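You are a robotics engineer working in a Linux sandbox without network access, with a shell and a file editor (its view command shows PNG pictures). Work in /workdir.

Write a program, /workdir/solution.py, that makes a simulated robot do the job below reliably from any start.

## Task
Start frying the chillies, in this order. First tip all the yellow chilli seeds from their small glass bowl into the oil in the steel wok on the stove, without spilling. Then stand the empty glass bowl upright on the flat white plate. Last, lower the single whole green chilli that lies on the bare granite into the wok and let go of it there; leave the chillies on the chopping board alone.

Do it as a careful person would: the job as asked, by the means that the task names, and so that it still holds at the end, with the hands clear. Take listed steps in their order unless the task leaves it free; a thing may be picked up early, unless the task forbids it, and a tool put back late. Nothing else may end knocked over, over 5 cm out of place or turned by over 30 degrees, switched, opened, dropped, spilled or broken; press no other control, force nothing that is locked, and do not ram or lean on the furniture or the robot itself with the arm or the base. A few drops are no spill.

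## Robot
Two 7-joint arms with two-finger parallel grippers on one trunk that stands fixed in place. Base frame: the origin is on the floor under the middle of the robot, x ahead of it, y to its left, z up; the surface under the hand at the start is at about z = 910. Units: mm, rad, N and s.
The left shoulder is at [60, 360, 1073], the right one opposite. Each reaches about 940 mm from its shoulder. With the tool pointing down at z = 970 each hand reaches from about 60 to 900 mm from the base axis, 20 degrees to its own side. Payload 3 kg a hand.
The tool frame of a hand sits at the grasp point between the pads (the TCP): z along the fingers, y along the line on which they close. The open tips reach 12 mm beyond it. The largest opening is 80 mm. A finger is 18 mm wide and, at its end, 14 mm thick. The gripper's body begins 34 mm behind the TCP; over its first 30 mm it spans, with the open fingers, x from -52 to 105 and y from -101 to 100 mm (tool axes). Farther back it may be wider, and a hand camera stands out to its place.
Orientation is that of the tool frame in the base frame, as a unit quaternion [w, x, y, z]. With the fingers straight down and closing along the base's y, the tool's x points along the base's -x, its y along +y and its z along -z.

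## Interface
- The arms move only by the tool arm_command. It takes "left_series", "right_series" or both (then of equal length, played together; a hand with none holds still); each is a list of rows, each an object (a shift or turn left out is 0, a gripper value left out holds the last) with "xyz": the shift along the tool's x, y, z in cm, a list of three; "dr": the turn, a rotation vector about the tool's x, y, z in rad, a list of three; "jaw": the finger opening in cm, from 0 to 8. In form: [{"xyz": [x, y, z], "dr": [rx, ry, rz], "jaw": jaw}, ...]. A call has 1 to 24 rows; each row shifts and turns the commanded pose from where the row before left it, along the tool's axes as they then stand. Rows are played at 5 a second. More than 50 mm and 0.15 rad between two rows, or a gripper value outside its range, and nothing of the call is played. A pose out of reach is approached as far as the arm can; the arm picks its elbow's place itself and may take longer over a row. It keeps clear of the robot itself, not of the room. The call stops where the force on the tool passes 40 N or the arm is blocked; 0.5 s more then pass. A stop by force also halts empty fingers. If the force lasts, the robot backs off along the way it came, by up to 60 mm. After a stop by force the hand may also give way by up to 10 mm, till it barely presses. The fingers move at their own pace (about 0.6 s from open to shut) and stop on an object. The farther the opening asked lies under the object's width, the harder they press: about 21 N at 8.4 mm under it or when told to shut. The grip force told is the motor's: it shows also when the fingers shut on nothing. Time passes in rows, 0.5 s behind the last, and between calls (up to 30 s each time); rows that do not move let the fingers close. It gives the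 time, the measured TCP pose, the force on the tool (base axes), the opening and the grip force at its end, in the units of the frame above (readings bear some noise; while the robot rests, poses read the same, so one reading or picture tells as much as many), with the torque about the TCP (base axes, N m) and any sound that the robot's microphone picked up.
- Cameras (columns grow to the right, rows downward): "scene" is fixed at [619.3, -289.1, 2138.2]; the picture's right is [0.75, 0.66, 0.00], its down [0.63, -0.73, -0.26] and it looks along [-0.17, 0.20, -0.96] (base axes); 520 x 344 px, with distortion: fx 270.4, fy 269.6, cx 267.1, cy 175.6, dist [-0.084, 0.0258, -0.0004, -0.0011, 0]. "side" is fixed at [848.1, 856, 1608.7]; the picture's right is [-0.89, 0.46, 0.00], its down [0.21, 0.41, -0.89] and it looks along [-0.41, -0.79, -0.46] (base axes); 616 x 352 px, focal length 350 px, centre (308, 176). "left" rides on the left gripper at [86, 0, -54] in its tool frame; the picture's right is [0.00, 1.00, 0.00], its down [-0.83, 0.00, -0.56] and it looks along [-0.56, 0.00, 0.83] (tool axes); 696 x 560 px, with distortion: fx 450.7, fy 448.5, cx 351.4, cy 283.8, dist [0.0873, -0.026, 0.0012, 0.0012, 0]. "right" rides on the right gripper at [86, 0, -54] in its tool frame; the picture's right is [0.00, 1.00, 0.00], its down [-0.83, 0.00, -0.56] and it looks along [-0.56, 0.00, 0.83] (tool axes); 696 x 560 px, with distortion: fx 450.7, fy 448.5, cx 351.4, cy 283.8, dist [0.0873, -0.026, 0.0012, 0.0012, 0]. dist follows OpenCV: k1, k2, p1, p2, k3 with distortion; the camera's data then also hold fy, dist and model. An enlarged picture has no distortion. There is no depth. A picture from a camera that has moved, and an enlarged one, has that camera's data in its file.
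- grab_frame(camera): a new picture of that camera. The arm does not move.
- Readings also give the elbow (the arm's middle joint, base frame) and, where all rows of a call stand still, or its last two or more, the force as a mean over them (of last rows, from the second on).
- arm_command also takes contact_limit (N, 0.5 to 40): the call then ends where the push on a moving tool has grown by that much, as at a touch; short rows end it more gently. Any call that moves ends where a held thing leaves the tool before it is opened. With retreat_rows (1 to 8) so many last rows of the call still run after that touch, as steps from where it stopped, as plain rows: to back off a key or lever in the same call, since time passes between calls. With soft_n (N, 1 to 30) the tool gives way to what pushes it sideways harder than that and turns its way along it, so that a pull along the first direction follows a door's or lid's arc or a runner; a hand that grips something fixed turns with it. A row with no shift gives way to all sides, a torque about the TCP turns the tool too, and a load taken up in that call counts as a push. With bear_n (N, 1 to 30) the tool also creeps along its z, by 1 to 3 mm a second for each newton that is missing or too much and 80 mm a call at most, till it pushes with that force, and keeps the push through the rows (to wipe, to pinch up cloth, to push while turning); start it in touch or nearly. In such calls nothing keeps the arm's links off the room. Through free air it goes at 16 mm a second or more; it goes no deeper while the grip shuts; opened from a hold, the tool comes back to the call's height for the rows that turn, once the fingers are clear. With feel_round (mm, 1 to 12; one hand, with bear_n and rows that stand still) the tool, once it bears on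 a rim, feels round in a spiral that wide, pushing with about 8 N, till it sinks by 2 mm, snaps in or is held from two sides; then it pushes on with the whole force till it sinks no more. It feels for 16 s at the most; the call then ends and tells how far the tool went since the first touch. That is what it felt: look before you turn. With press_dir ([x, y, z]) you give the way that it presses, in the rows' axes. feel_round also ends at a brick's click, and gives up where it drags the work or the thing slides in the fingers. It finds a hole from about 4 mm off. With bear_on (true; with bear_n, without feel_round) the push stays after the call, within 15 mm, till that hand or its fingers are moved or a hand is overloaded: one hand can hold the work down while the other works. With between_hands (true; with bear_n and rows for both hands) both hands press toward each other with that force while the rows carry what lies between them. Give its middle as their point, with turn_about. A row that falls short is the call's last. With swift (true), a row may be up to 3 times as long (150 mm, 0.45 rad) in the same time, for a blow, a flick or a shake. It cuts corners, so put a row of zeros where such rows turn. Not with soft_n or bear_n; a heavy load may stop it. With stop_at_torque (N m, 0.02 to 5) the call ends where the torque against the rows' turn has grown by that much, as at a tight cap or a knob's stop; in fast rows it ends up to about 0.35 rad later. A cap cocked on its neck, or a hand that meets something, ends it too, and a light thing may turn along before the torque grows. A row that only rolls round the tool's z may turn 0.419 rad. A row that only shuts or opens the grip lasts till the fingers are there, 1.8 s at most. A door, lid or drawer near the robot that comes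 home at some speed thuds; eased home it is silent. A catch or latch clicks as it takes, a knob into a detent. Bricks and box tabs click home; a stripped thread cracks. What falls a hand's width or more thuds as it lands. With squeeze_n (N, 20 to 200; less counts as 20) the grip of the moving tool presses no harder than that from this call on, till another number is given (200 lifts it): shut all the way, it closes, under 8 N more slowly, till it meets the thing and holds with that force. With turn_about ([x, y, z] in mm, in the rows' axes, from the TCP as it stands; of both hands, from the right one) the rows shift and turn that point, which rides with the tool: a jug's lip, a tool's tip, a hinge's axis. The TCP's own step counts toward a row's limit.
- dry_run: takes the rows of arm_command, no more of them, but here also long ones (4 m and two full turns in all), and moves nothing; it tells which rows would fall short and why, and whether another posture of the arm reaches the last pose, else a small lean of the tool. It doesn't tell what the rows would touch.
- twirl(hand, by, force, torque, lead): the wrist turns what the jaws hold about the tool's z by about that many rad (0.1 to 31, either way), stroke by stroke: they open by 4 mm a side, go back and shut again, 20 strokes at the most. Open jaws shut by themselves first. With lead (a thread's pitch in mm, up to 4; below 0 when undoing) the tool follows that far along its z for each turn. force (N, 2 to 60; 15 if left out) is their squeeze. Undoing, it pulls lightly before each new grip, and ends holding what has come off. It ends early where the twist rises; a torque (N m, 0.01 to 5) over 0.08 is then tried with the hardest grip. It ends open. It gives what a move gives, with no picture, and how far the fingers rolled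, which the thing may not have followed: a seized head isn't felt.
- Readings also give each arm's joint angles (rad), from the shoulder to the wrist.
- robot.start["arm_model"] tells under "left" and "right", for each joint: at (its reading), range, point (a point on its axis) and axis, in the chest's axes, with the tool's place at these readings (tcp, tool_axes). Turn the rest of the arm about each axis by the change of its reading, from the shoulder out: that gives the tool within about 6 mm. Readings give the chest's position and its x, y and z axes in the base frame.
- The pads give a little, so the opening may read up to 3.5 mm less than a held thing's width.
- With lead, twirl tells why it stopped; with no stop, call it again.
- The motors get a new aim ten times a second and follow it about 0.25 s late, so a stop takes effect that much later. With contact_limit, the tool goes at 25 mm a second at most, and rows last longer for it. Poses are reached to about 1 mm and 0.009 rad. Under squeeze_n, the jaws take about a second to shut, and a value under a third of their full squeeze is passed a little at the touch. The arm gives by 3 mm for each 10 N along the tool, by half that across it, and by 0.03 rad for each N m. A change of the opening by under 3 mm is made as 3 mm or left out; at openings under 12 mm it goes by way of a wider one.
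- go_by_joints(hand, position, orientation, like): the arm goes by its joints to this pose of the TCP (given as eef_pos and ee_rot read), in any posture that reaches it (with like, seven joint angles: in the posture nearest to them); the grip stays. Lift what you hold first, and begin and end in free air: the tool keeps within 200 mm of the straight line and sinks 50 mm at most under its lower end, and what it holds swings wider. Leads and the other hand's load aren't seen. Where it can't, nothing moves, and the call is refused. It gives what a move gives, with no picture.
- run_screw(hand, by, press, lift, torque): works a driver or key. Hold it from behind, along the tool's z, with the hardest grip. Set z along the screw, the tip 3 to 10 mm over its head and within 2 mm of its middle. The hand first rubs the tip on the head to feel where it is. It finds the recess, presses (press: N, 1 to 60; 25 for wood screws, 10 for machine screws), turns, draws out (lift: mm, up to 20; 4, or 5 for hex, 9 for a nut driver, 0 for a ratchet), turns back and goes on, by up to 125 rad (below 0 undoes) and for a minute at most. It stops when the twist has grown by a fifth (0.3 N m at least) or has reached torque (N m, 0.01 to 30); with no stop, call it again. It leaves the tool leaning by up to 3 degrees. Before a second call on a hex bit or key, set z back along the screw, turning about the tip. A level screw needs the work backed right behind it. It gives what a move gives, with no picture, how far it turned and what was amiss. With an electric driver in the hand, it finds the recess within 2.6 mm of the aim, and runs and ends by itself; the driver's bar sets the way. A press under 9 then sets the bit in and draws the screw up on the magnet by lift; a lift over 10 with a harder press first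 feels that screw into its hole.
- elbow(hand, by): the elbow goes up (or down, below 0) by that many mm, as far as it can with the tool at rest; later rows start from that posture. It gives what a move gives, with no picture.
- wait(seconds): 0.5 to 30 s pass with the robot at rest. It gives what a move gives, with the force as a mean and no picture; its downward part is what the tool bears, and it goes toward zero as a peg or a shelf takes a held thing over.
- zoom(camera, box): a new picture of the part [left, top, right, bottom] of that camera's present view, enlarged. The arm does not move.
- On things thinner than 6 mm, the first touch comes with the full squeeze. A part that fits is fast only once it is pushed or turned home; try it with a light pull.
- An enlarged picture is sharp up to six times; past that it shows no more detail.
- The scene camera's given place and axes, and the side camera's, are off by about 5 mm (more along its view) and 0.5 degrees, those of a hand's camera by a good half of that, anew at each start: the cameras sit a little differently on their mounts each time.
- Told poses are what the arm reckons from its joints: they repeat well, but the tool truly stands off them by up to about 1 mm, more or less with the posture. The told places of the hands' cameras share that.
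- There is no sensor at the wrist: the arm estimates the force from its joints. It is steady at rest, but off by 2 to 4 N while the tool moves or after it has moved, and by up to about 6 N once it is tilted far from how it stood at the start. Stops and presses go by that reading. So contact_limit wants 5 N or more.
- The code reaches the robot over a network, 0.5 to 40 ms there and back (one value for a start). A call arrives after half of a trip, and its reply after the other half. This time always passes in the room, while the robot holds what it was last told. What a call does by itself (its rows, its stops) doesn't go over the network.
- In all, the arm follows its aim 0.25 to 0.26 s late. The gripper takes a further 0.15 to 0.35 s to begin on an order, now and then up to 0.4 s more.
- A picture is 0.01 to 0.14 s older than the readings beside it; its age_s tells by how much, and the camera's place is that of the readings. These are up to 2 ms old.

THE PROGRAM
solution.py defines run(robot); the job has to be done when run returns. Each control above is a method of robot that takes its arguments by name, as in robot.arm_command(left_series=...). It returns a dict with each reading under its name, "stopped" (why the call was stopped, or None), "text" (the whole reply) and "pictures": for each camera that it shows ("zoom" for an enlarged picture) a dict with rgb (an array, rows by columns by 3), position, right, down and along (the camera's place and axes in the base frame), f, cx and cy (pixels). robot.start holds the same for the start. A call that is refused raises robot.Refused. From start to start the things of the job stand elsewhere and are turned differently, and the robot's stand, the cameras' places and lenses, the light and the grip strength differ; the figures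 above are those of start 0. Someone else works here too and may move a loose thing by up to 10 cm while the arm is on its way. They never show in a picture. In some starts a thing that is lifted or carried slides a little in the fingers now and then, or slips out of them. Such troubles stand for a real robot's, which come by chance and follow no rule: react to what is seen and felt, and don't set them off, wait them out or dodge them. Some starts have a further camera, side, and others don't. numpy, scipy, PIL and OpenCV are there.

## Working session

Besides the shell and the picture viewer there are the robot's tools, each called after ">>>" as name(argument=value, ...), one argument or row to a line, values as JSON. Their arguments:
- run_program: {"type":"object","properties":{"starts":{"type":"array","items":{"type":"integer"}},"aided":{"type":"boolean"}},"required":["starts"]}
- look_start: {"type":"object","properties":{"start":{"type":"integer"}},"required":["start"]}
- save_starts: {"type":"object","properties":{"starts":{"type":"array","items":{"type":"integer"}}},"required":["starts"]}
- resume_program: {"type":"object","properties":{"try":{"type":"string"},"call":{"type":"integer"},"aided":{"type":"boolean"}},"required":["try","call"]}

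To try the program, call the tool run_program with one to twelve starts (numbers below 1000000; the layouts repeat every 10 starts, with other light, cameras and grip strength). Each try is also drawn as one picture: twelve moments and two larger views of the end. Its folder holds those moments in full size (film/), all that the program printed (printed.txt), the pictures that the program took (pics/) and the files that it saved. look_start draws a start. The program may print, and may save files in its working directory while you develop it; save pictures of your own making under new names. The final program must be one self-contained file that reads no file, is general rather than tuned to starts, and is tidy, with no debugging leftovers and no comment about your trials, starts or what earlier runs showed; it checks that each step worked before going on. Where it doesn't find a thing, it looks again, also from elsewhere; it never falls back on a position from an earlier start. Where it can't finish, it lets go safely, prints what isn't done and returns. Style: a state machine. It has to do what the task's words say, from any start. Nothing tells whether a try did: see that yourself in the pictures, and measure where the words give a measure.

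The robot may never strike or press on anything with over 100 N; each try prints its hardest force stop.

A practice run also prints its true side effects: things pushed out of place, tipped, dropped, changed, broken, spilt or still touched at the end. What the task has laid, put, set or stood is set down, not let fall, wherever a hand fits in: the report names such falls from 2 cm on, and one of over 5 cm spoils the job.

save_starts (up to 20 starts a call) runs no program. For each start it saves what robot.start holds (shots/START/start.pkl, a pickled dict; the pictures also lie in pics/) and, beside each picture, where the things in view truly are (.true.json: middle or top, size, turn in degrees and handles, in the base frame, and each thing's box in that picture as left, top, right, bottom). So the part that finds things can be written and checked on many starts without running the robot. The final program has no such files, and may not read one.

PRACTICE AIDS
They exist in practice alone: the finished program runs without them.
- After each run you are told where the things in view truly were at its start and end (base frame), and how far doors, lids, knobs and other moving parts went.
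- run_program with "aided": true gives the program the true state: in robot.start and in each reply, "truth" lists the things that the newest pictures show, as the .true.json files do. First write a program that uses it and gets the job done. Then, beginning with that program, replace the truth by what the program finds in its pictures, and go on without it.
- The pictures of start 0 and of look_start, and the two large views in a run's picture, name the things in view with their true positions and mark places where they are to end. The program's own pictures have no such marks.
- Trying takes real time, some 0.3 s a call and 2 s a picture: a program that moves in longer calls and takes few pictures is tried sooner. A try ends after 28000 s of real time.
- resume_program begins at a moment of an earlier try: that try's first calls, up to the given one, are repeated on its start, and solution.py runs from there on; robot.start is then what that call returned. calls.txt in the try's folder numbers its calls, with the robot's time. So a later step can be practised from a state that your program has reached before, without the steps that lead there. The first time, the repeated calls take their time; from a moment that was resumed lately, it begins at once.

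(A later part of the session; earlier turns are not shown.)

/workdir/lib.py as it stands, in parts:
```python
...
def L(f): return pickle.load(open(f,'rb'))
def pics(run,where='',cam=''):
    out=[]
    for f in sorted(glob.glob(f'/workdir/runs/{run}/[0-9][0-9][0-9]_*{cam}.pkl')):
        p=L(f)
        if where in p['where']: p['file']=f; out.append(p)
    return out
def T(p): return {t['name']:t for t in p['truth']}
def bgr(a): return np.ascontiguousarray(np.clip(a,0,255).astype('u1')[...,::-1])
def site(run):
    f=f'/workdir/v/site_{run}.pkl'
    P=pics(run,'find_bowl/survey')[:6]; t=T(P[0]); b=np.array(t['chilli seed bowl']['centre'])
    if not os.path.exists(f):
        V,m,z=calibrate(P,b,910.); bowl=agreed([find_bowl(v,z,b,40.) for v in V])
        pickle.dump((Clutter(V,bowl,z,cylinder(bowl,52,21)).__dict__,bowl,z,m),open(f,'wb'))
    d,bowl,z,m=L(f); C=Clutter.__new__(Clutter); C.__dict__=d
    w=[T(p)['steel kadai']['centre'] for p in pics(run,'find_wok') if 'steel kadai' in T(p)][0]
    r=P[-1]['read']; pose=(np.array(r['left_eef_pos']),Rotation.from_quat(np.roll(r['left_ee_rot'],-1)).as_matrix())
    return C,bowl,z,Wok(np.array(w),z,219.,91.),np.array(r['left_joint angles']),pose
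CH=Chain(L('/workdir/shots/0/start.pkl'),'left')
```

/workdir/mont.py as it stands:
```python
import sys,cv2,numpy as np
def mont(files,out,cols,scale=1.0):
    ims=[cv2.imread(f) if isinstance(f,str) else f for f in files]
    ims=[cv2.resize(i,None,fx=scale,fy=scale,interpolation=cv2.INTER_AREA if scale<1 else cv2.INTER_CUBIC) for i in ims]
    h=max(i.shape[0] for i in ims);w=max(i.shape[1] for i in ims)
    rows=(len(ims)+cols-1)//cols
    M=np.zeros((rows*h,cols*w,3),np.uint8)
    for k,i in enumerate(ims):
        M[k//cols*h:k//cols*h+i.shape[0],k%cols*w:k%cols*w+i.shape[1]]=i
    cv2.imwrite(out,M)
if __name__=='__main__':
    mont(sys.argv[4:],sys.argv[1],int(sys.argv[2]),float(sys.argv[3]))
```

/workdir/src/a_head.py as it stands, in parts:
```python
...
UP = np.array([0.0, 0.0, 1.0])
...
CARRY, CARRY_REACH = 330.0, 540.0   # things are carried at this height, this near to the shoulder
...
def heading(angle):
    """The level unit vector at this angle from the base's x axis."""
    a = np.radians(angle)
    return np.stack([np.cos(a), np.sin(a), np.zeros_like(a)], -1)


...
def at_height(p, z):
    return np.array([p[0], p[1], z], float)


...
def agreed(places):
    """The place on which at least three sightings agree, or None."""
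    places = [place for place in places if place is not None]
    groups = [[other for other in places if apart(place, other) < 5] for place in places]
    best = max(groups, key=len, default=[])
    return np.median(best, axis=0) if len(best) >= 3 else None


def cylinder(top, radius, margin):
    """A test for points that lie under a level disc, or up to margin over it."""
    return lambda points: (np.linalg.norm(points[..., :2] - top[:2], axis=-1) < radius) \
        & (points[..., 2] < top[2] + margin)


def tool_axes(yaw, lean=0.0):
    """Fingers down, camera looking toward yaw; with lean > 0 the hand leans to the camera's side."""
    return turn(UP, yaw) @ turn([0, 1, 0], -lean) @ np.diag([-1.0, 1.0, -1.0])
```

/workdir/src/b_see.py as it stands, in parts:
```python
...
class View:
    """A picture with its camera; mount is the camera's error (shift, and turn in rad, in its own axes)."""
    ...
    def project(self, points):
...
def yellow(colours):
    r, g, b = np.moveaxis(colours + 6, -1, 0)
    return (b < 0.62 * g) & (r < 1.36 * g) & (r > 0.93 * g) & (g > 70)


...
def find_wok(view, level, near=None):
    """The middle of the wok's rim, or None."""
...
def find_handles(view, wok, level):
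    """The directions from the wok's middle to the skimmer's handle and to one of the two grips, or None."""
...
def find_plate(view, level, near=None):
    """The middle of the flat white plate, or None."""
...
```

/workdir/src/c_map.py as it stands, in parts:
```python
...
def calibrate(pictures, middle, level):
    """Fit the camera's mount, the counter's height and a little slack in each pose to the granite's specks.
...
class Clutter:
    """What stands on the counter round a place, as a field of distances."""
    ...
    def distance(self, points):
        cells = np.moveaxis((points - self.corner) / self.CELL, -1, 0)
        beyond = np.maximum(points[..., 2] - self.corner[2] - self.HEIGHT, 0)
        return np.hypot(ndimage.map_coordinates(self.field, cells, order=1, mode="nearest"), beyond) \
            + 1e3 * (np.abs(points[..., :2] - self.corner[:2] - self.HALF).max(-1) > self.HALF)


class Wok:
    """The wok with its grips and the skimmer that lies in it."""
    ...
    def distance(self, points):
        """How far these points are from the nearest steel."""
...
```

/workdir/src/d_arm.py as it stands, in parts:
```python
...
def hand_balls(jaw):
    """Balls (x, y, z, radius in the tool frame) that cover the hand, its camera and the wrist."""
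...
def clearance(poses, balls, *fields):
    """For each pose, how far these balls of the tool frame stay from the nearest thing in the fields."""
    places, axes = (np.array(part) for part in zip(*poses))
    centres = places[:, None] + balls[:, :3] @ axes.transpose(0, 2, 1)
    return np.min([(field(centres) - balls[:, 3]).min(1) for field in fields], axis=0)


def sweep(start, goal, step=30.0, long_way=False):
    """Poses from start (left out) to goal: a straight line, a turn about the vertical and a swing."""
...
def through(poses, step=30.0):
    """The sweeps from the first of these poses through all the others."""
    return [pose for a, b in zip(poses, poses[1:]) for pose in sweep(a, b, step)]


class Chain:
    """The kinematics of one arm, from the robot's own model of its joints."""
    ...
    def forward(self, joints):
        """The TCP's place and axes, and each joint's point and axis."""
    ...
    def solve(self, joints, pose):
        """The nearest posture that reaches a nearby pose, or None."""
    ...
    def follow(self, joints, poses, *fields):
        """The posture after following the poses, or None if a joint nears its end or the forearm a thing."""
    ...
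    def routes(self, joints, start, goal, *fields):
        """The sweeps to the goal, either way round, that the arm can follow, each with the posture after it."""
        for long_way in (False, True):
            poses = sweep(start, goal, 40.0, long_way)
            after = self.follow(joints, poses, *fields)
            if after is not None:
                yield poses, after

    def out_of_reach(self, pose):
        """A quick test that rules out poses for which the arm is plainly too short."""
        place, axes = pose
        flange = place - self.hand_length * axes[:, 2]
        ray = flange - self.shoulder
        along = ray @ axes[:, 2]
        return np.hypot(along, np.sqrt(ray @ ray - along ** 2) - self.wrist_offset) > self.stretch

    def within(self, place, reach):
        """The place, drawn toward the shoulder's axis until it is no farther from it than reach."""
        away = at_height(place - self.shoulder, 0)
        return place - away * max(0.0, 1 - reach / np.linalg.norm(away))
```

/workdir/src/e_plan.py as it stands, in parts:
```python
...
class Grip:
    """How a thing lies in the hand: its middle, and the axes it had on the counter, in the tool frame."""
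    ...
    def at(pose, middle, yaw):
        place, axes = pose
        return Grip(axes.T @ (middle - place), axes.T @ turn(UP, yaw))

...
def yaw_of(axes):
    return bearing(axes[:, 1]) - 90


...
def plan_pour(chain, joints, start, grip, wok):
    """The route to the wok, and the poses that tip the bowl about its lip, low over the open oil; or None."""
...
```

View /workdir/v/a.png

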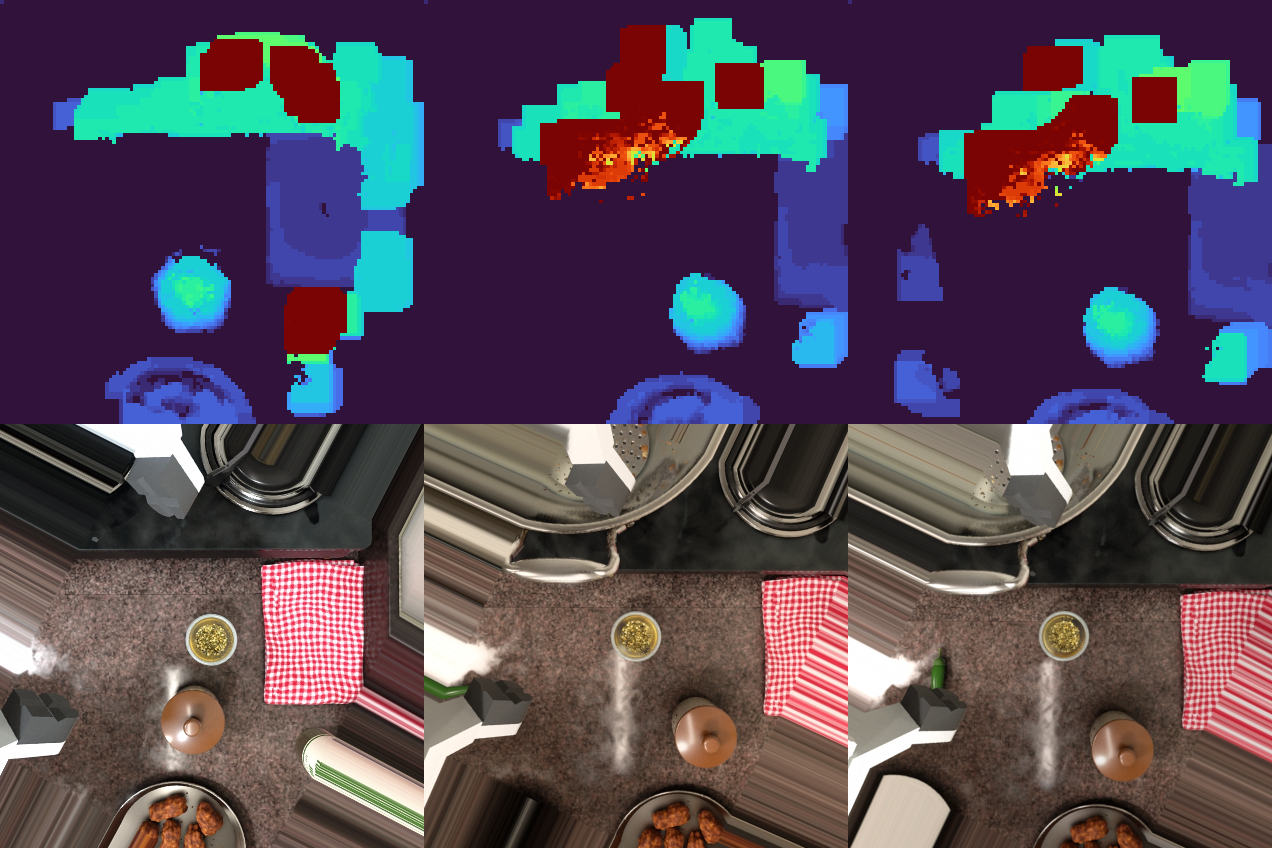

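```bash
cd /workdir && python3 - <<'E'
p='/workdir/lib.py'; s=open(p).read()
s=s.replace("pickle.dump((Clutter(V,bowl,z,cylinder(bowl,52,21)).__dict__","w=np.array([T(p)['steel kadai']['centre'] for p in pics(run,'find_wok') if 'steel kadai' in T(p)][0]); own=cylinder(bowl,52,21)\n        pickle.dump((Clutter(V,bowl,z,lambda P: own(P)|((np.linalg.norm(P[...,:2]-w[:2],axis=-1)<235)&(P[...,2]>z+100))).__dict__")
open(p,'w').write(s)
E
rm v/site_*; python3 - <<'E'
from lib import *
for n,cands in ((3,[(45,20),(40,15),(45,10),(135,10),(135,20),(-120,10),(-35,10),(-30,5)]),(6,[(-90,20),(-90,10),(-75,15),(-60,20)]),(9,[(-90,20),(-75,20),(-90,25),(-60,20)])):
    C,bowl,z,wok,q,pose=site(f'007_start{n}'); B=hand_balls(80); F=(C.distance,wok.distance)
    for yaw,lean in cands:
        place,axes=bowl-5*UP,tool_axes(yaw,lean); hover=place+45*UP; res=[]
        d=[np.round(np.array([f(place+B[:,:3]@axes.T)-B[:,3]])).ravel() for f in F]; k=np.minimum(*d).argmin()
        for drift in [np.zeros(3), *(out * heading(a) for out in (50.0, 100.0) for a in np.arange(0.0, 360.0, 45.0))]:
            aside = hover + drift + 80 * UP
            corners = np.array([place, hover, aside, CH.within(at_height(aside, z + CARRY), CARRY_REACH)])
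            line = np.concatenate([np.linspace(a, b, n) for a, b, n in zip(corners, corners[1:], (3, 7, 12))])
            least = clearance([(point, axes) for point in line], B, *F).min()
            if least<4: continue
            way=[(c,axes) for c in corners]; st='noroute'
            for route,top in CH.routes(q,pose,way[-1],*F):
                st='ik' if CH.follow(top,through(way[::-1])) is None else 'arm' if CH.follow(top,through(way[::-1]),*F) is None else 'pour' if plan_pour(CH,top,way[-1],Grip.at(way[0],bowl,yaw),wok) is None else 'OK'
                if st=='OK': break
            res.append(f'{least:.0f}{st}')
        print(n,yaw,lean,np.minimum(*d).min(),B[k],res,CH.out_of_reach((place,axes)))
E
```

```text
3 45 20 12.0 [-14.  75. -40.   7.] ['6noroute', '12noroute', '12noroute', '4noroute', '12noroute', '12noroute', '11noroute', '12noroute'] False
3 40 15 1.0 [-14.  75. -40.   7.] [] False
3 45 10 4.0 [-14.  75. -40.   7.] ['4noroute', '4noroute', '4noroute', '4noroute', '4noroute', '4noroute', '4noroute', '4noroute', '4noroute'] False
3 135 10 17.0 [ 95.   0. -65.  21.] ['15noroute', '17noroute', '11noroute', '17noroute', '17noroute', '5ik', '17noroute', '9noroute', '17noroute'] True
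3 135 20 12.0 [ 95.   0. -65.  21.] ['12noroute', '12noroute', '12noroute', '12noroute', '12noroute', '8ik', '12noroute', '12noroute'] True
3 -120 10 10.0 [  0. -60. -55.  21.] ['10ik', '8ik', '10ik', '10ik', '10ik', '10ik', '10ik', '10ik', '10ik', '10ik', '10ik', '5ik', '10ik'] True
3 -35 10 11.0 [ 14.  95. -40.   7.] ['11arm', '11ik', '11ik', '11arm', '11arm', '11ik', '7ik', '11arm', '11arm', '11ik'] False
3 -30 5 7.0 [ 14.  95. -40.   7.] ['7noroute', '7ik', '7ik', '7arm', '7arm', '7noroute', '7noroute', '7ik', '7arm', '7arm', '7noroute'] False
6 -90 20 35.0 [ 95.   0. -65.  21.] ['5arm', '15arm', '20arm', '23arm', '20arm', '5arm', '17arm', '24arm', '24arm', '24arm', '6arm'] False
6 -90 10 20.0 [   0.    0. -130.   46.] ['4arm', '11arm', '13arm', '10arm', '12arm', '15arm', '15arm', '15arm'] False
6 -75 15 30.0 [   0.    0. -130.   46.] ['4arm', '15arm', '16arm', '14arm', '21arm', '21arm', '19arm'] False
6 -60 20 16.0 [-14. -95. -40.   7.] ['7arm', '7arm', '7arm', '7arm', '7arm', '7arm'] False
9 -90 20 12.0 [-44.   9. -52.  10.] ['12arm', '11arm', '9arm', '4arm', '12arm', '12arm', '12arm', '9arm'] False
9 -75 20 13.0 [-44.   9. -52.  10.] ['12arm', '11arm', '12arm', '12arm', '8arm'] False
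9 -90 25 17.0 [-44.   9. -52.  10.] ['13arm', '15arm', '13arm', '9arm', '17arm', '17arm', '17arm', '14arm'] False
9 -60 20 -4.0 [-14. -95. -40.   7.] [] False
```

```bash
cd /workdir && python3 - <<'E'
from lib import *
for n,yaw,lean in ((6,-90,20),(3,-35,10),(3,45,20)):
    C,bowl,z,wok,q,pose=site(f'007_start{n}'); F=(C.distance,wok.distance)
    place,axes=bowl-5*UP,tool_axes(yaw,lean); aside=place+125*UP+50*heading(150)
    way=[(c,axes) for c in (place,place+45*UP,aside,CH.within(at_height(aside, z + CARRY), CARRY_REACH))]
    R=list(CH.routes(q,pose,way[-1]))
    print(n,q,pose[0],yaw_of(pose[1]),[r[1] for r in R])
    if not R:
        j=q
        for P in sweep(pose,way[-1],40)[::2]:
            j=CH.solve(j,P); print('  ',j)
            if j is None: break
        continue
    j=R[0][1]
    for P in through(way[::-1])[::3]+way[:1]:
        j=CH.solve(j,P); _,_,points,ax=CH.forward(j); elbow, wrist = points[3], points[4]
        b=np.array([(*wrist, 60), (*(wrist - 80 * ax[5]), 52)]+[(*(wrist + share * (elbow - wrist) - 30 * ax[5]), 75) for share in (0.3, 0.6)])
        print(P[0],j,wrist,C.distance(b[:,:3])-b[:,3],wok.distance(b[:,:3])-b[:,3])
E
```

```text
6 [ 1.17  0.15 -0.23  1.68 -1.    1.38 -1.52] [ 542.4  -51.6 1227.9] -151.63190519955253 [array([ 0.81, -0.17, -0.46,  1.86,  0.26,  1.31, -1.27])]
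[ 564.36  133.11 1213.68] [ 0.81 -0.12 -0.46  1.88  0.29  1.26 -1.3 ] [ 479.61  226.18 1400.05] [ 309.78  301.6  1331.76 1355.81] [279.4  282.34 323.56 380.58]
[ 599.63  117.25 1139.32] [ 0.81  0.03 -0.49  1.9   0.38  1.12 -1.4 ] [ 512.89  202.39 1328.49] [ 248.19  235.77  279.23 1317.94] [202.63 198.5  254.68 349.25]
[ 634.9   101.4  1064.97] [ 0.8   0.22 -0.49  1.87  0.51  1.02 -1.5 ] [ 547.01  177.77 1257.37] [ 198.1   175.93  221.43 1276.27] [130.25 116.45 181.35 281.97]
[ 667.37   82.65 1004.97] [ 0.76  0.4  -0.46  1.77  0.62  0.97 -1.57] [ 579.3   153.34 1199.49] [ 164.69  139.3   176.65 1240.26] [ 75.37  52.17 115.64 218.41]
[678.2   76.4  939.97] [ 0.73  0.53 -0.42  1.75  0.71  0.89 -1.64] [ 590.38  141.21 1136.62] [131.34 121.27 152.85 212.35] [ 44.84  -8.05  68.93 174.22]
[678.2   76.4  939.97] [ 0.73  0.53 -0.42  1.75  0.71  0.89 -1.64] [ 590.38  141.21 1136.62] [131.34 121.27 152.85 212.35] [ 44.84  -8.05  68.93 174.22]
3 [ 1.06  0.48 -0.31  1.26 -0.88  1.33 -1.69] [ 656.5  -63.4 1230. ] -148.76268243983117 [array([ 0.77, -0.19, -0.36,  1.88, -0.03,  1.27, -0.2 ])]
[ 580.6   150.07 1221.87] [ 0.77 -0.12 -0.38  1.86 -0.01  1.22 -0.22] [ 470.68  204.1  1410.19] [1322.54 1313.18 1301.75 1293.02] [305.08 286.87 344.67 377.18]
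[ 639.57  126.31 1169.82] [ 0.76  0.1  -0.41  1.75  0.09  1.14 -0.28] [ 527.78  174.41 1358.95] [ 274.21  265.02 1281.73 1280.  ] [236.85 211.86 270.38 357.04]
[ 698.53  102.56 1117.77] [ 0.73  0.34 -0.42  1.57  0.2   1.1  -0.35] [ 585.09  145.5  1307.21] [ 209.55  204.79 1249.48 1263.84] [176.49 145.73 194.93 278.5 ]
[ 757.5    78.8  1065.72] [ 0.66  0.6  -0.39  1.31  0.29  1.11 -0.38] [ 643.25  119.2  1255.31] [ 154.74  162.96  202.4  1237.1 ] [120.32  87.3  123.41 198.15]
[ 789.97   60.05 1005.72] [ 0.61  0.79 -0.36  1.14  0.34  1.09 -0.37] [ 675.92  100.74 1195.27] [ 126.43  134.66  167.15 1211.07] [ 69.23  24.86  70.57 142.52]
[800.8   53.8  940.72] [ 0.59  0.91 -0.34  1.11  0.36  1.01 -0.38] [ 686.68   93.88 1130.33] [  89.68   99.93  147.66 1200.74] [ 46.63 -23.38  42.75 114.09]
[800.8   53.8  940.72] [ 0.59  0.91 -0.34  1.11  0.36  1.01 -0.38] [ 686.68   93.88 1130.33] [  89.68   99.93  147.66 1200.74] [ 46.63 -23.38  42.75 114.09]
3 [ 1.06  0.48 -0.31  1.26 -0.88  1.33 -1.69] [ 656.5  -63.4 1230. ] -148.76268243983117 []
   [ 1.04  0.39 -0.3   1.38 -0.87  1.22 -1.74]
   [ 0.98  0.25 -0.27  1.56 -0.82  1.03 -1.88]
   [ 0.92  0.15 -0.25  1.68 -0.71  0.87 -2.11]
   [ 0.86  0.09 -0.23  1.76 -0.53  0.78 -2.41]
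   [ 0.82  0.04 -0.23  1.8  -0.32  0.76 -2.75]
   [ 0.79  0.02 -0.23  1.81 -0.13  0.82 -3.08]
   [ 0.77  0.01 -0.24  1.77  0.01  0.93 -3.36]
   [ 0.76  0.02 -0.26  1.72  0.08  1.07 -3.61]
   [ 0.74  0.04 -0.27  1.67  0.1   1.21 -3.82]
   [ 0.73  0.06 -0.27  1.62  0.09  1.33 -4.02]
   [ 0.72  0.07 -0.27  1.58  0.04  1.43 -4.2 ]
   [ 0.73  0.06 -0.27  1.58 -0.03  1.48 -4.38]
   [ 0.73  0.03 -0.26  1.62 -0.12  1.49 -4.54]
   [ 0.74 -0.03 -0.25  1.69 -0.22  1.47 -4.7 ]
   [ 0.75 -0.1  -0.24  1.79 -0.33  1.4  -4.84]
```

```bash
cd /workdir && python3 - <<'E'
from lib import *
ims=[]
for n in (0,2,8):
    s=L(f'shots/{n}/start.pkl')
    for cam in ('side','scene'):
        v=View(s['pictures'][cam],False); k=3; im=cv2.resize(bgr(v.rgb),None,fx=k,fy=k,interpolation=cv2.INTER_CUBIC); cs=[]
        for h in ('left','right'):
            ch=Chain(s,h); p,R,P,A=ch.forward(np.array(s[h+'_joint angles']))
            for c,r,col in ((P[4],60,(255,0,0)),(P[4]-80*A[5],52,(0,0,255)),(P[4]+80*A[5],52,(0,255,0)),(P[3],70,(255,0,255))):
                u=v.project(c); cv2.circle(im,tuple(int(x) for x in (u+.5)*k),int(r/((c-v.eye)@v.axes[:,2])*v.lens[0,0]*k),col,1)
            cs.append((v.project(P[4])+.5)*k)
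        c=np.mean(cs,0).astype(int); im=cv2.copyMakeBorder(im,400,400,400,400,0); ims.append(im[c[1]+200:c[1]+600,c[0]+50:c[0]+750])
mont(ims,'v/a.png',2,0.9)
E
```

```text
(no output)
```

View /workdir/v/a.png

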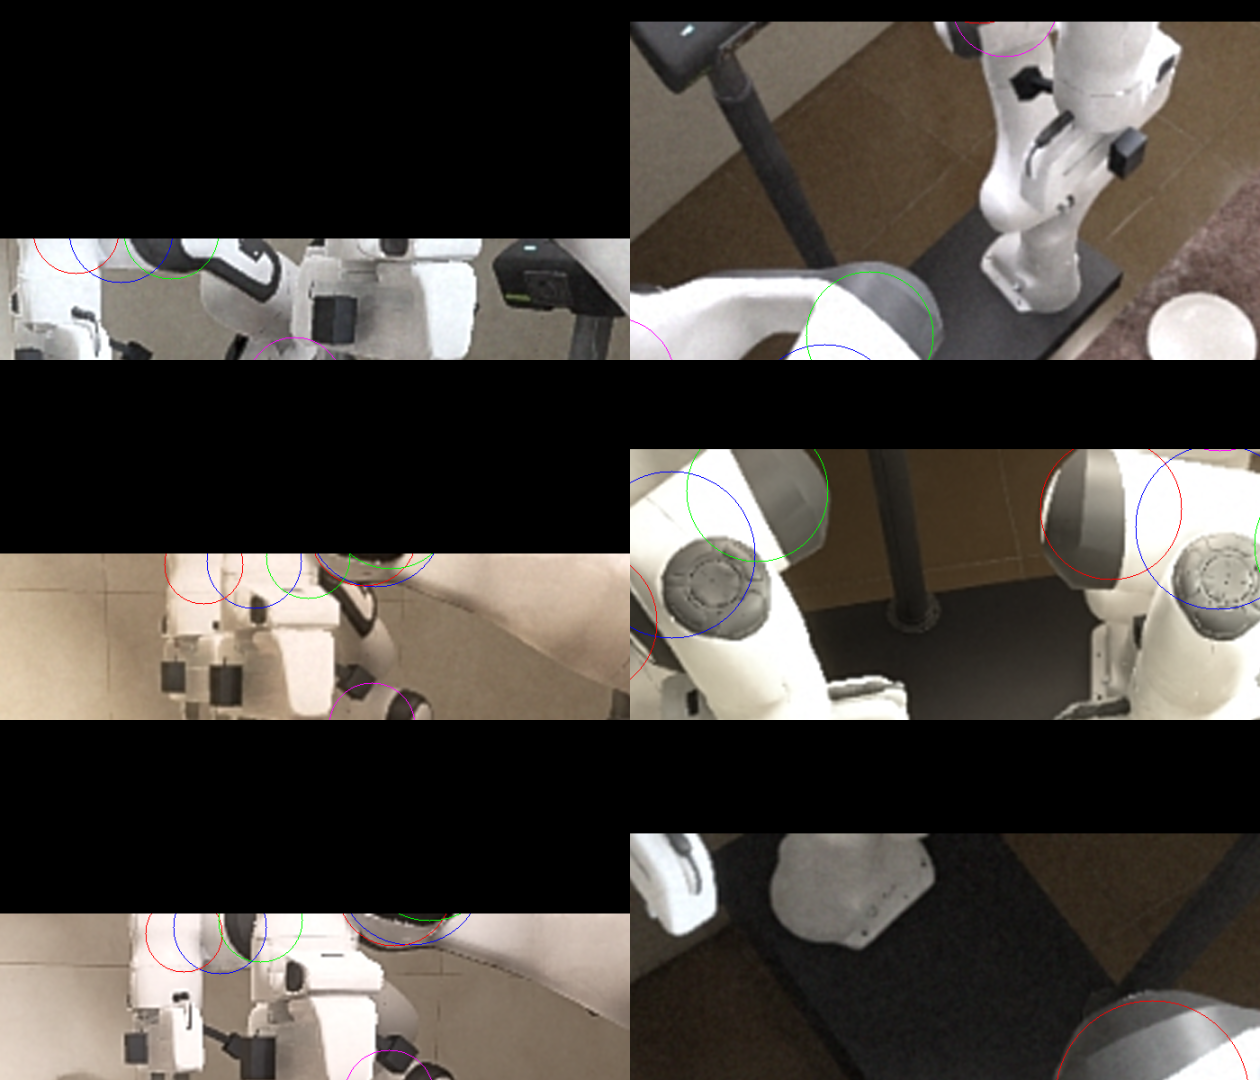

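```bash
cd /workdir && python3 - <<'E'
from lib import *
wok=Wok(np.array([622,-210,0.]),910.,219.,91.)
for j in ([0.45, 0.38, -0.02, 1.65, 0.11, 0.87, -0.33],[0.42,0.58,-.02,1.43,.11,.9,-.35],[0.39, 0.77, -0.02, 1.21, 0.11, 0.92, -0.38],[0.39, 0.82, -0.01, 1.24, 0.12, 0.84, -0.38]):
    p,R,points,ax=CH.forward(np.array(j)); elbow, wrist = points[3], points[4]
    b=np.array([(*wrist, 60), (*(wrist - 80 * ax[5]), 52)]+[(*(wrist + share * (elbow - wrist) - 30 * ax[5]), 75) for share in (0.3, 0.6)])
    B=hand_balls(80); d=wok.distance(p+B[:,:3]@R.T)-B[:,3]
    print(p,round(yaw_of(R)),round(np.degrees(np.arccos(-R[2,2]))),b[1,:3],wok.distance(b[:,:3])-b[:,3],d.min().round(),B[d.argmin()])
def null(j):
    p,R,P,A=CH.forward(j); J=np.vstack([np.cross(A,p-P).T/1000,.3*A.T]); return np.linalg.svd(J)[2][-1]
for n,yaw,lean in ((6,-90,20),(9,-90,20),(3,-35,10),(3,45,20)):
    C,bowl,z,wok,q,pose=site(f'007_start{n}'); G=(bowl-5*UP,tool_axes(yaw,lean))
    j=np.array([.5,.6,0,1.5,0,1,np.radians(yaw+30)*1.-.5])
    for _ in range(4):
        r=CH.solve(j,G)
        if r is not None: break
    print(n,yaw,lean)
    if r is None: continue
    for sg in (-1,1):
        j=r; v=null(j); v*=sg*np.sign(v[0])
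        for k in range(4):
            p,R,points,ax=CH.forward(j); elbow, wrist = points[3], points[4]
            b=np.array([(*wrist, 60), (*(wrist - 80 * ax[5]), 52)]+[(*(wrist + share * (elbow - wrist) - 30 * ax[5]), 75) for share in (0.3, 0.6)])
            print('  ',sg*k,j,elbow.round(),(wok.distance(b[:,:3])-b[:,3]).round())
            w=null(j); v=w*np.sign(w@v); j=CH.solve(j+.5*v,G)
            if j is None: break
E
```

```text
[ 700.15   52.84 1060.19] -40 15 [ 551.7    44.41 1246.9 ] [109.66  76.47 151.94 253.34] -7.0 [  0. -80. -55.  21.]
[ 752.98   51.79 1022.74] -40 14 [ 606.32   38.52 1210.58] [ 84.33  41.26 105.74 197.32] -1.0 [  0. -80. -88.  21.]
[799.72  56.1  985.91] -40 15 [ 651.55   39.43 1172.29] [ 70.92  13.07  79.02 154.79] 34.0 [   0.  -92. -112.   12.]
[798.34  50.76 941.23] -40 15 [ 651.13   35.33 1128.48] [ 62.8   -4.22  65.48 141.6 ] 51.0 [   0.  -92. -112.   12.]
6 -90 20
   0 [ 0.3   0.49  0.08  1.78  0.41  0.79 -1.48] [ 269.  288. 1314.] [ 58.  -1.  87. 192.]
   -1 [ 0.02  0.52  0.4   1.79  0.2   0.75 -1.35] [ 282.  323. 1310.] [ 69.   8. 101. 205.]
   -2 [-0.23  0.6   0.69  1.79 -0.06  0.74 -1.19] [ 297.  362. 1298.] [ 81.  22. 116. 220.]
   -3 [-0.44  0.73  0.94  1.78 -0.35  0.78 -1.01] [ 313.  405. 1275.] [ 94.  40. 134. 237.]
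   0 [ 0.3   0.49  0.08  1.78  0.41  0.79 -1.48] [ 269.  288. 1314.] [ 58.  -1.  87. 192.]
   1 [ 0.59  0.5  -0.25  1.76  0.61  0.85 -1.59] [ 256.  253. 1311.] [ 49.  -6.  75. 181.]
   2 [ 0.87  0.57 -0.58  1.74  0.81  0.94 -1.69] [ 242.  215. 1302.] [ 41.  -9.  63. 168.]
   3 [ 1.1   0.7  -0.89  1.72  1.02  1.07 -1.79] [ 228.  173. 1282.] [ 34. -11.  49. 154.]
9 -90 20
   0 [ 0.32  0.54  0.08  1.68  0.39  0.82 -1.44] [ 280.  279. 1301.] [ 42. -14.  69. 174.]
   -1 [ 0.05  0.58  0.39  1.7   0.16  0.78 -1.31] [ 294.  316. 1297.] [ 53.  -6.  83. 187.]
   -2 [-0.19  0.66  0.68  1.7  -0.1   0.78 -1.15] [ 310.  355. 1284.] [ 65.   7.  98. 202.]
   -3 [-0.38  0.8   0.94  1.68 -0.4   0.82 -0.98] [ 326.  395. 1259.] [ 77.  24. 116. 218.]
   0 [ 0.32  0.54  0.08  1.68  0.39  0.82 -1.44] [ 280.  279. 1301.] [ 42. -14.  69. 174.]
   1 [ 0.6   0.56 -0.25  1.67  0.6   0.88 -1.56] [ 266.  244. 1298.] [ 33. -17.  56. 162.]
   2 [ 0.86  0.63 -0.58  1.65  0.82  0.97 -1.66] [ 252.  206. 1288.] [ 24. -18.  44. 150.]
   3 [ 1.08  0.76 -0.89  1.63  1.05  1.11 -1.75] [ 237.  164. 1266.] [ 17. -17.  31. 137.]
3 -35 10
   0 [ 0.43  0.88 -0.08  1.12  0.12  0.98 -0.28] [ 331.  241. 1211.] [ 55. -13.  57. 128.]
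   -1 [ 0.23  0.89  0.24  1.12 -0.17  0.99 -0.15] [ 343.  272. 1210.] [ 66.   1.  74. 146.]
   -2 [ 0.05  0.96  0.56  1.1  -0.48  1.03 -0.03] [ 356.  301. 1198.] [ 76.  15.  90. 163.]
   -3 [-0.1   1.07  0.87  1.08 -0.78  1.12  0.07] [ 368.  326. 1178.] [ 84.  28. 104. 177.]
   0 [ 0.43  0.88 -0.08  1.12  0.12  0.98 -0.28] [ 331.  241. 1211.] [ 55. -13.  57. 128.]
   1 [ 0.63  0.92 -0.4   1.11  0.42  1.02 -0.4 ] [ 319.  211. 1205.] [ 45. -26.  40. 111.]
   2 [ 0.8   1.01 -0.72  1.08  0.72  1.1  -0.51] [ 309.  183. 1189.] [ 35. -35.  24.  95.]
   3 [ 0.92  1.15 -1.03  1.06  1.02  1.21 -0.59] [ 302.  160. 1164.] [ 28. -39.  11.  81.]
3 45 20
   0 [ 0.59  0.94 -0.23  1.03 -0.16  1.08  1.32] [ 322.  207. 1195.] [  2. -52.  12. 102.]
   -1 [ 0.4   0.93  0.1   1.01 -0.46  1.12  1.43] [ 336.  234. 1195.] [  9. -43.  27. 114.]
   -2 [ 0.22  0.98  0.43  0.99 -0.75  1.2   1.52] [ 349.  259. 1187.] [ 16. -32.  40. 125.]
   -3 [ 0.07  1.07  0.77  0.97 -1.04  1.3   1.59] [ 361.  280. 1171.] [ 21. -24.  50. 135.]
   0 [ 0.59  0.94 -0.23  1.03 -0.16  1.08  1.32] [ 322.  207. 1195.] [  2. -52.  12. 102.]
   1 [ 0.77  1.   -0.55  1.03  0.14  1.08  1.2 ] [ 309.  180. 1184.] [ -7. -52.  -4.  90.]
   2 [ 0.91  1.11 -0.86  1.01  0.46  1.12  1.08] [ 298.  156. 1165.] [-17. -52. -19.  80.]
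   3 [ 1.    1.26 -1.16  0.99  0.79  1.21  0.97] [ 292.  139. 1138.] [-25. -52. -30.  73.]
```

```bash
cd /workdir && python3 - <<'E'
from lib import *
ims=[]
for r in ('007_start4','007_start8'):
    P=[p for p in pics(r) if any(k in p['where'] for k in ('pour','stand_bowl','check_','take_chilli','lower_'))]
    print([p['where'].split('/')[0]+p['file'][-6:-4] for p in P])
    ims+=[bgr(P[k]['rgb']) for k in (0,3,4,5,6,7,8,10,12,15)]
mont(ims,'v/a.png',5,0.42)
for n in (1,2,3,4,5,6,7,8,9):
    r=f'007_start{n}'; S=pics(r,'find_plate/survey'); pl=np.array(T(S[0])['serving plate']['centre']); V,m,z=calibrate(S,pl,910.)
    p=pics(r,'find_plate/look_from')[0]; w=np.array(T(p)['steel kadai']['centre']); v=View(p,mount=m); f=find_wok(v,z,w)
    print(n,round(z,1),(agreed([find_plate(v,z,pl) for v in V])-pl)[:2],None if f is None else ((f-w)[:2],find_handles(v,f,z)),v.eye)
E
```

```text
['pourft', 'pourft', 'pourht', 'pourft', 'pourht', 'stand_bowlft', 'check_bowlft', 'take_chillift', 'take_chillift', 'take_chillift', 'take_chillift', 'lower_chillift', 'lower_chillift', 'lower_chilliht', 'lower_chillift', 'check_chilliht']
['pourft', 'pourft', 'pourht', 'pourft', 'pourht', 'stand_bowlft', 'check_bowlft', 'take_chillift', 'take_chillift', 'take_chillift', 'take_chillift', 'lower_chillift', 'lower_chillift', 'lower_chilliht', 'lower_chillift', 'check_chilliht']
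1 909.2 [1. 0.] (array([ 2., -2.]), None) [ 518.39 -105.46 1441.97]
2 910.3 [0. 1.] (array([1., 0.]), None) [ 557.71 -108.07 1444.22]
3 909.8 [ 0. -1.] (array([0., 3.]), None) [ 514.62 -109.19 1442.57]
4 909.8 [0. 0.] (array([ 1., -1.]), None) [ 518.73  -97.76 1442.43]
5 909.7 [0. 1.] (array([0., 0.]), None) [ 511.11  -56.08 1443.64]
6 908.7 [0. 0.] (array([ 2., -2.]), None) [ 511.1   -59.54 1445.9 ]
7 909.5 [0.  0.5] (array([ 1., -1.]), None) [ 517.88 -102.92 1444.87]
8 910.0 [ 0. -1.] (array([ 0., -2.]), None) [ 556.63  -60.02 1442.43]
9 909.8 [0.  0.5] (array([ 2., -1.]), None) [ 506.99  -58.12 1442.54]
```

View /workdir/v/a.png

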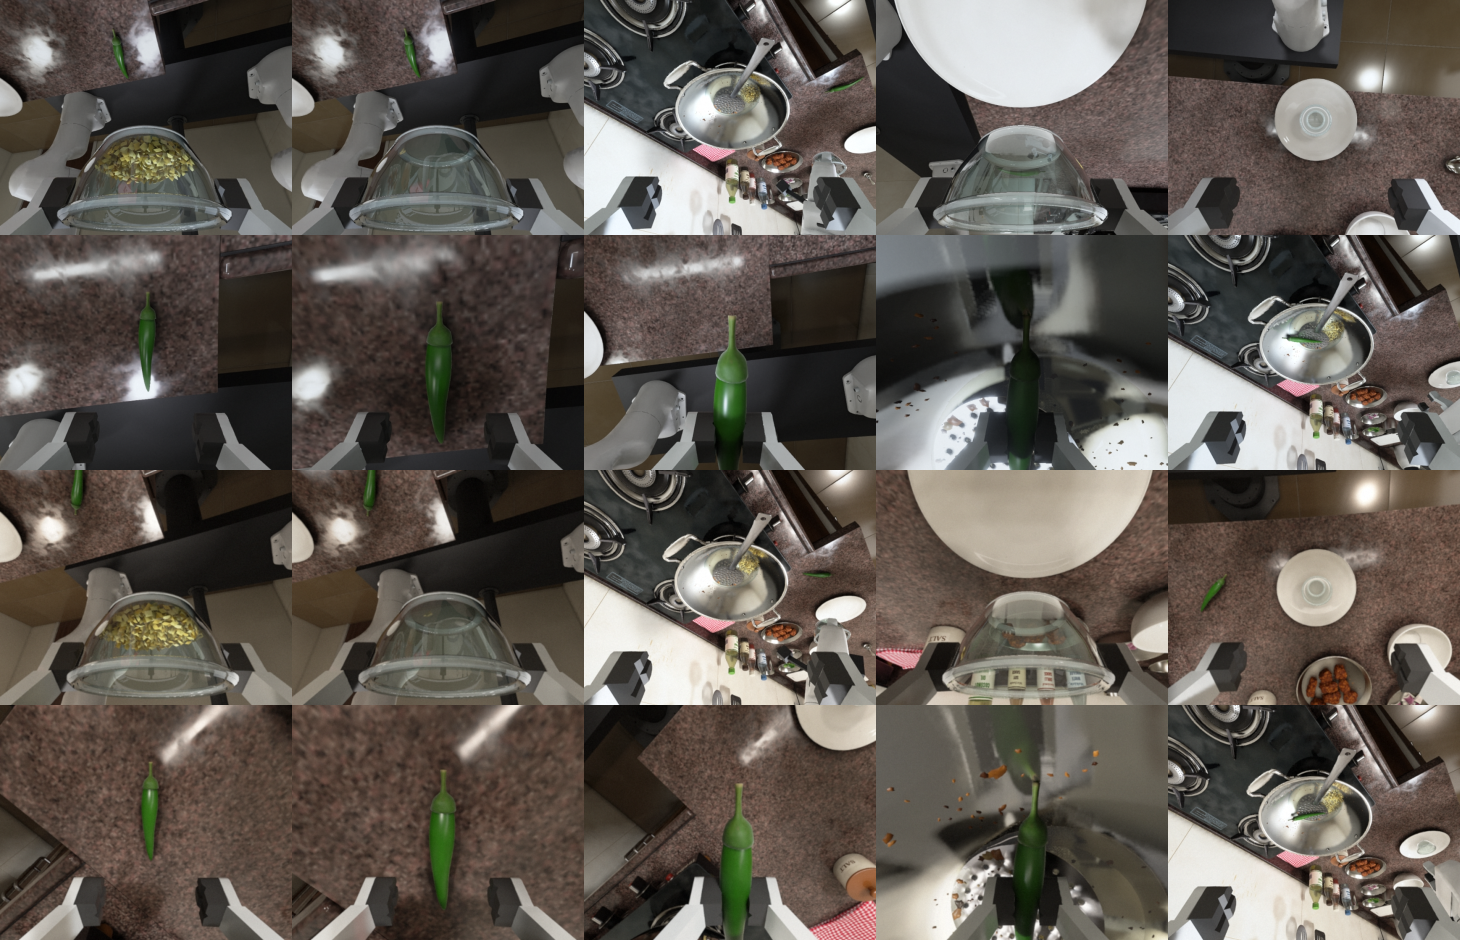

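```bash
cd /workdir && cat >> lib.py <<'E'
def inhand(run):
    for p in pics(run,cam='left'):
        r=p['read']; w=r.get('left_gripper_width'); 
        if r.get('left_gripper_force',0)<10 or not p.get('truth'): continue
        t=T(p).get('chilli seed bowl' if w>40 else 'chilli')
        if t is None: continue
        R=Rotation.from_quat(np.roll(r['left_ee_rot'],-1)).as_matrix()
        yield p['where'][:7],(R.T@(np.array(t['centre'])-r['left_eef_pos'])).round().astype(int).tolist(),t['tilt'],w
E
python3 - <<'E'
from lib import *
ims=[]
for r in ('006_start0','006_start3','007_start1','007_start2','007_start4','007_start5','007_start8'):
    P=pics(r,'pour/look','left'); ims.append(bgr(P[2]['rgb'][270:560,130:570]))
    print(r,[int(yellow(p['rgb'][280:560,150:550].astype('f4')).sum()) for p in P],*[x[1:3] for x in inhand(r)])
ims.append(bgr(pics('007_start8','pour/look','left')[1]['rgb'][270:560,130:570]))
mont(ims,'v/a.png',3,1)
E
```

```text
006_start0 [9402, 0, 2] ([3, 0, 10], 0) ([3, 0, 10], 0) ([3, 0, 10], 1) ([3, 0, 9], 0) ([3, 0, 10], 117) ([4, 0, 10], 1) ([4, 0, 10], 0) ([-1, 1, 3], 5) ([-2, 0, 4], 5) ([-1, 0, 4], 6) ([-2, 0, 3], 7)
006_start3 [9870, 0, 168] ([3, 0, 12], 0) ([3, 0, 12], 0) ([3, 0, 11], 1) ([3, 0, 11], 0) ([3, 0, 12], 117) ([3, 0, 11], 1) ([3, 0, 11], 1) ([-1, 1, 4], 12) ([-1, 1, 5], 13) ([-1, 1, 4], 13) ([-1, 1, 4], 14)
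007_start1 [6837, 0, 0] ([6, 0, 10], 0) ([7, 0, 10], 0) ([6, -1, 10], 0) ([6, -1, 10], 0) ([6, 0, 10], 117) ([6, -1, 10], 0) ([6, 0, 10], 0) ([-3, 1, 3], 3) ([-4, 1, 4], 3) ([-3, 0, 3], 5) ([-4, 0, 2], 4)
007_start2 [13483, 0, 41] ([4, 0, 12], 0) ([4, 0, 12], 1) ([3, 0, 13], 0) ([4, 0, 12], 0) ([1, 0, 13], 117) ([2, 1, 13], 0) ([2, 0, 13], 1)
007_start4 [5578, 0, 0] ([5, 0, 12], 0) ([5, 0, 12], 1) ([4, 0, 12], 1) ([5, -1, 11], 0) ([4, -1, 12], 117) ([4, 0, 12], 1) ([4, 0, 11], 0) ([-4, 1, 6], 2) ([-3, 1, 5], 2) ([-4, 0, 6], 5) ([-4, 0, 5], 6)
007_start5 [6864, 0, 7] ([3, 1, 13], 0) ([3, 0, 12], 1) ([3, 0, 12], 1) ([3, 0, 12], 0) ([4, 0, 13], 117) ([3, 0, 12], 0) ([4, -1, 12], 0) ([-4, 1, 5], 15) ([-4, 1, 5], 15) ([-3, 1, 4], 17) ([-4, 1, 4], 20)
007_start8 [10184, 0, 0] ([6, 1, 10], 0) ([6, 1, 11], 0) ([5, 0, 10], 0) ([6, 0, 10], 0) ([5, 0, 10], 117) ([5, 0, 10], 0) ([5, 1, 10], 0) ([-4, 1, 5], 1) ([-4, 1, 5], 1) ([-3, 0, 5], 8) ([-3, 1, 4], 10)
```

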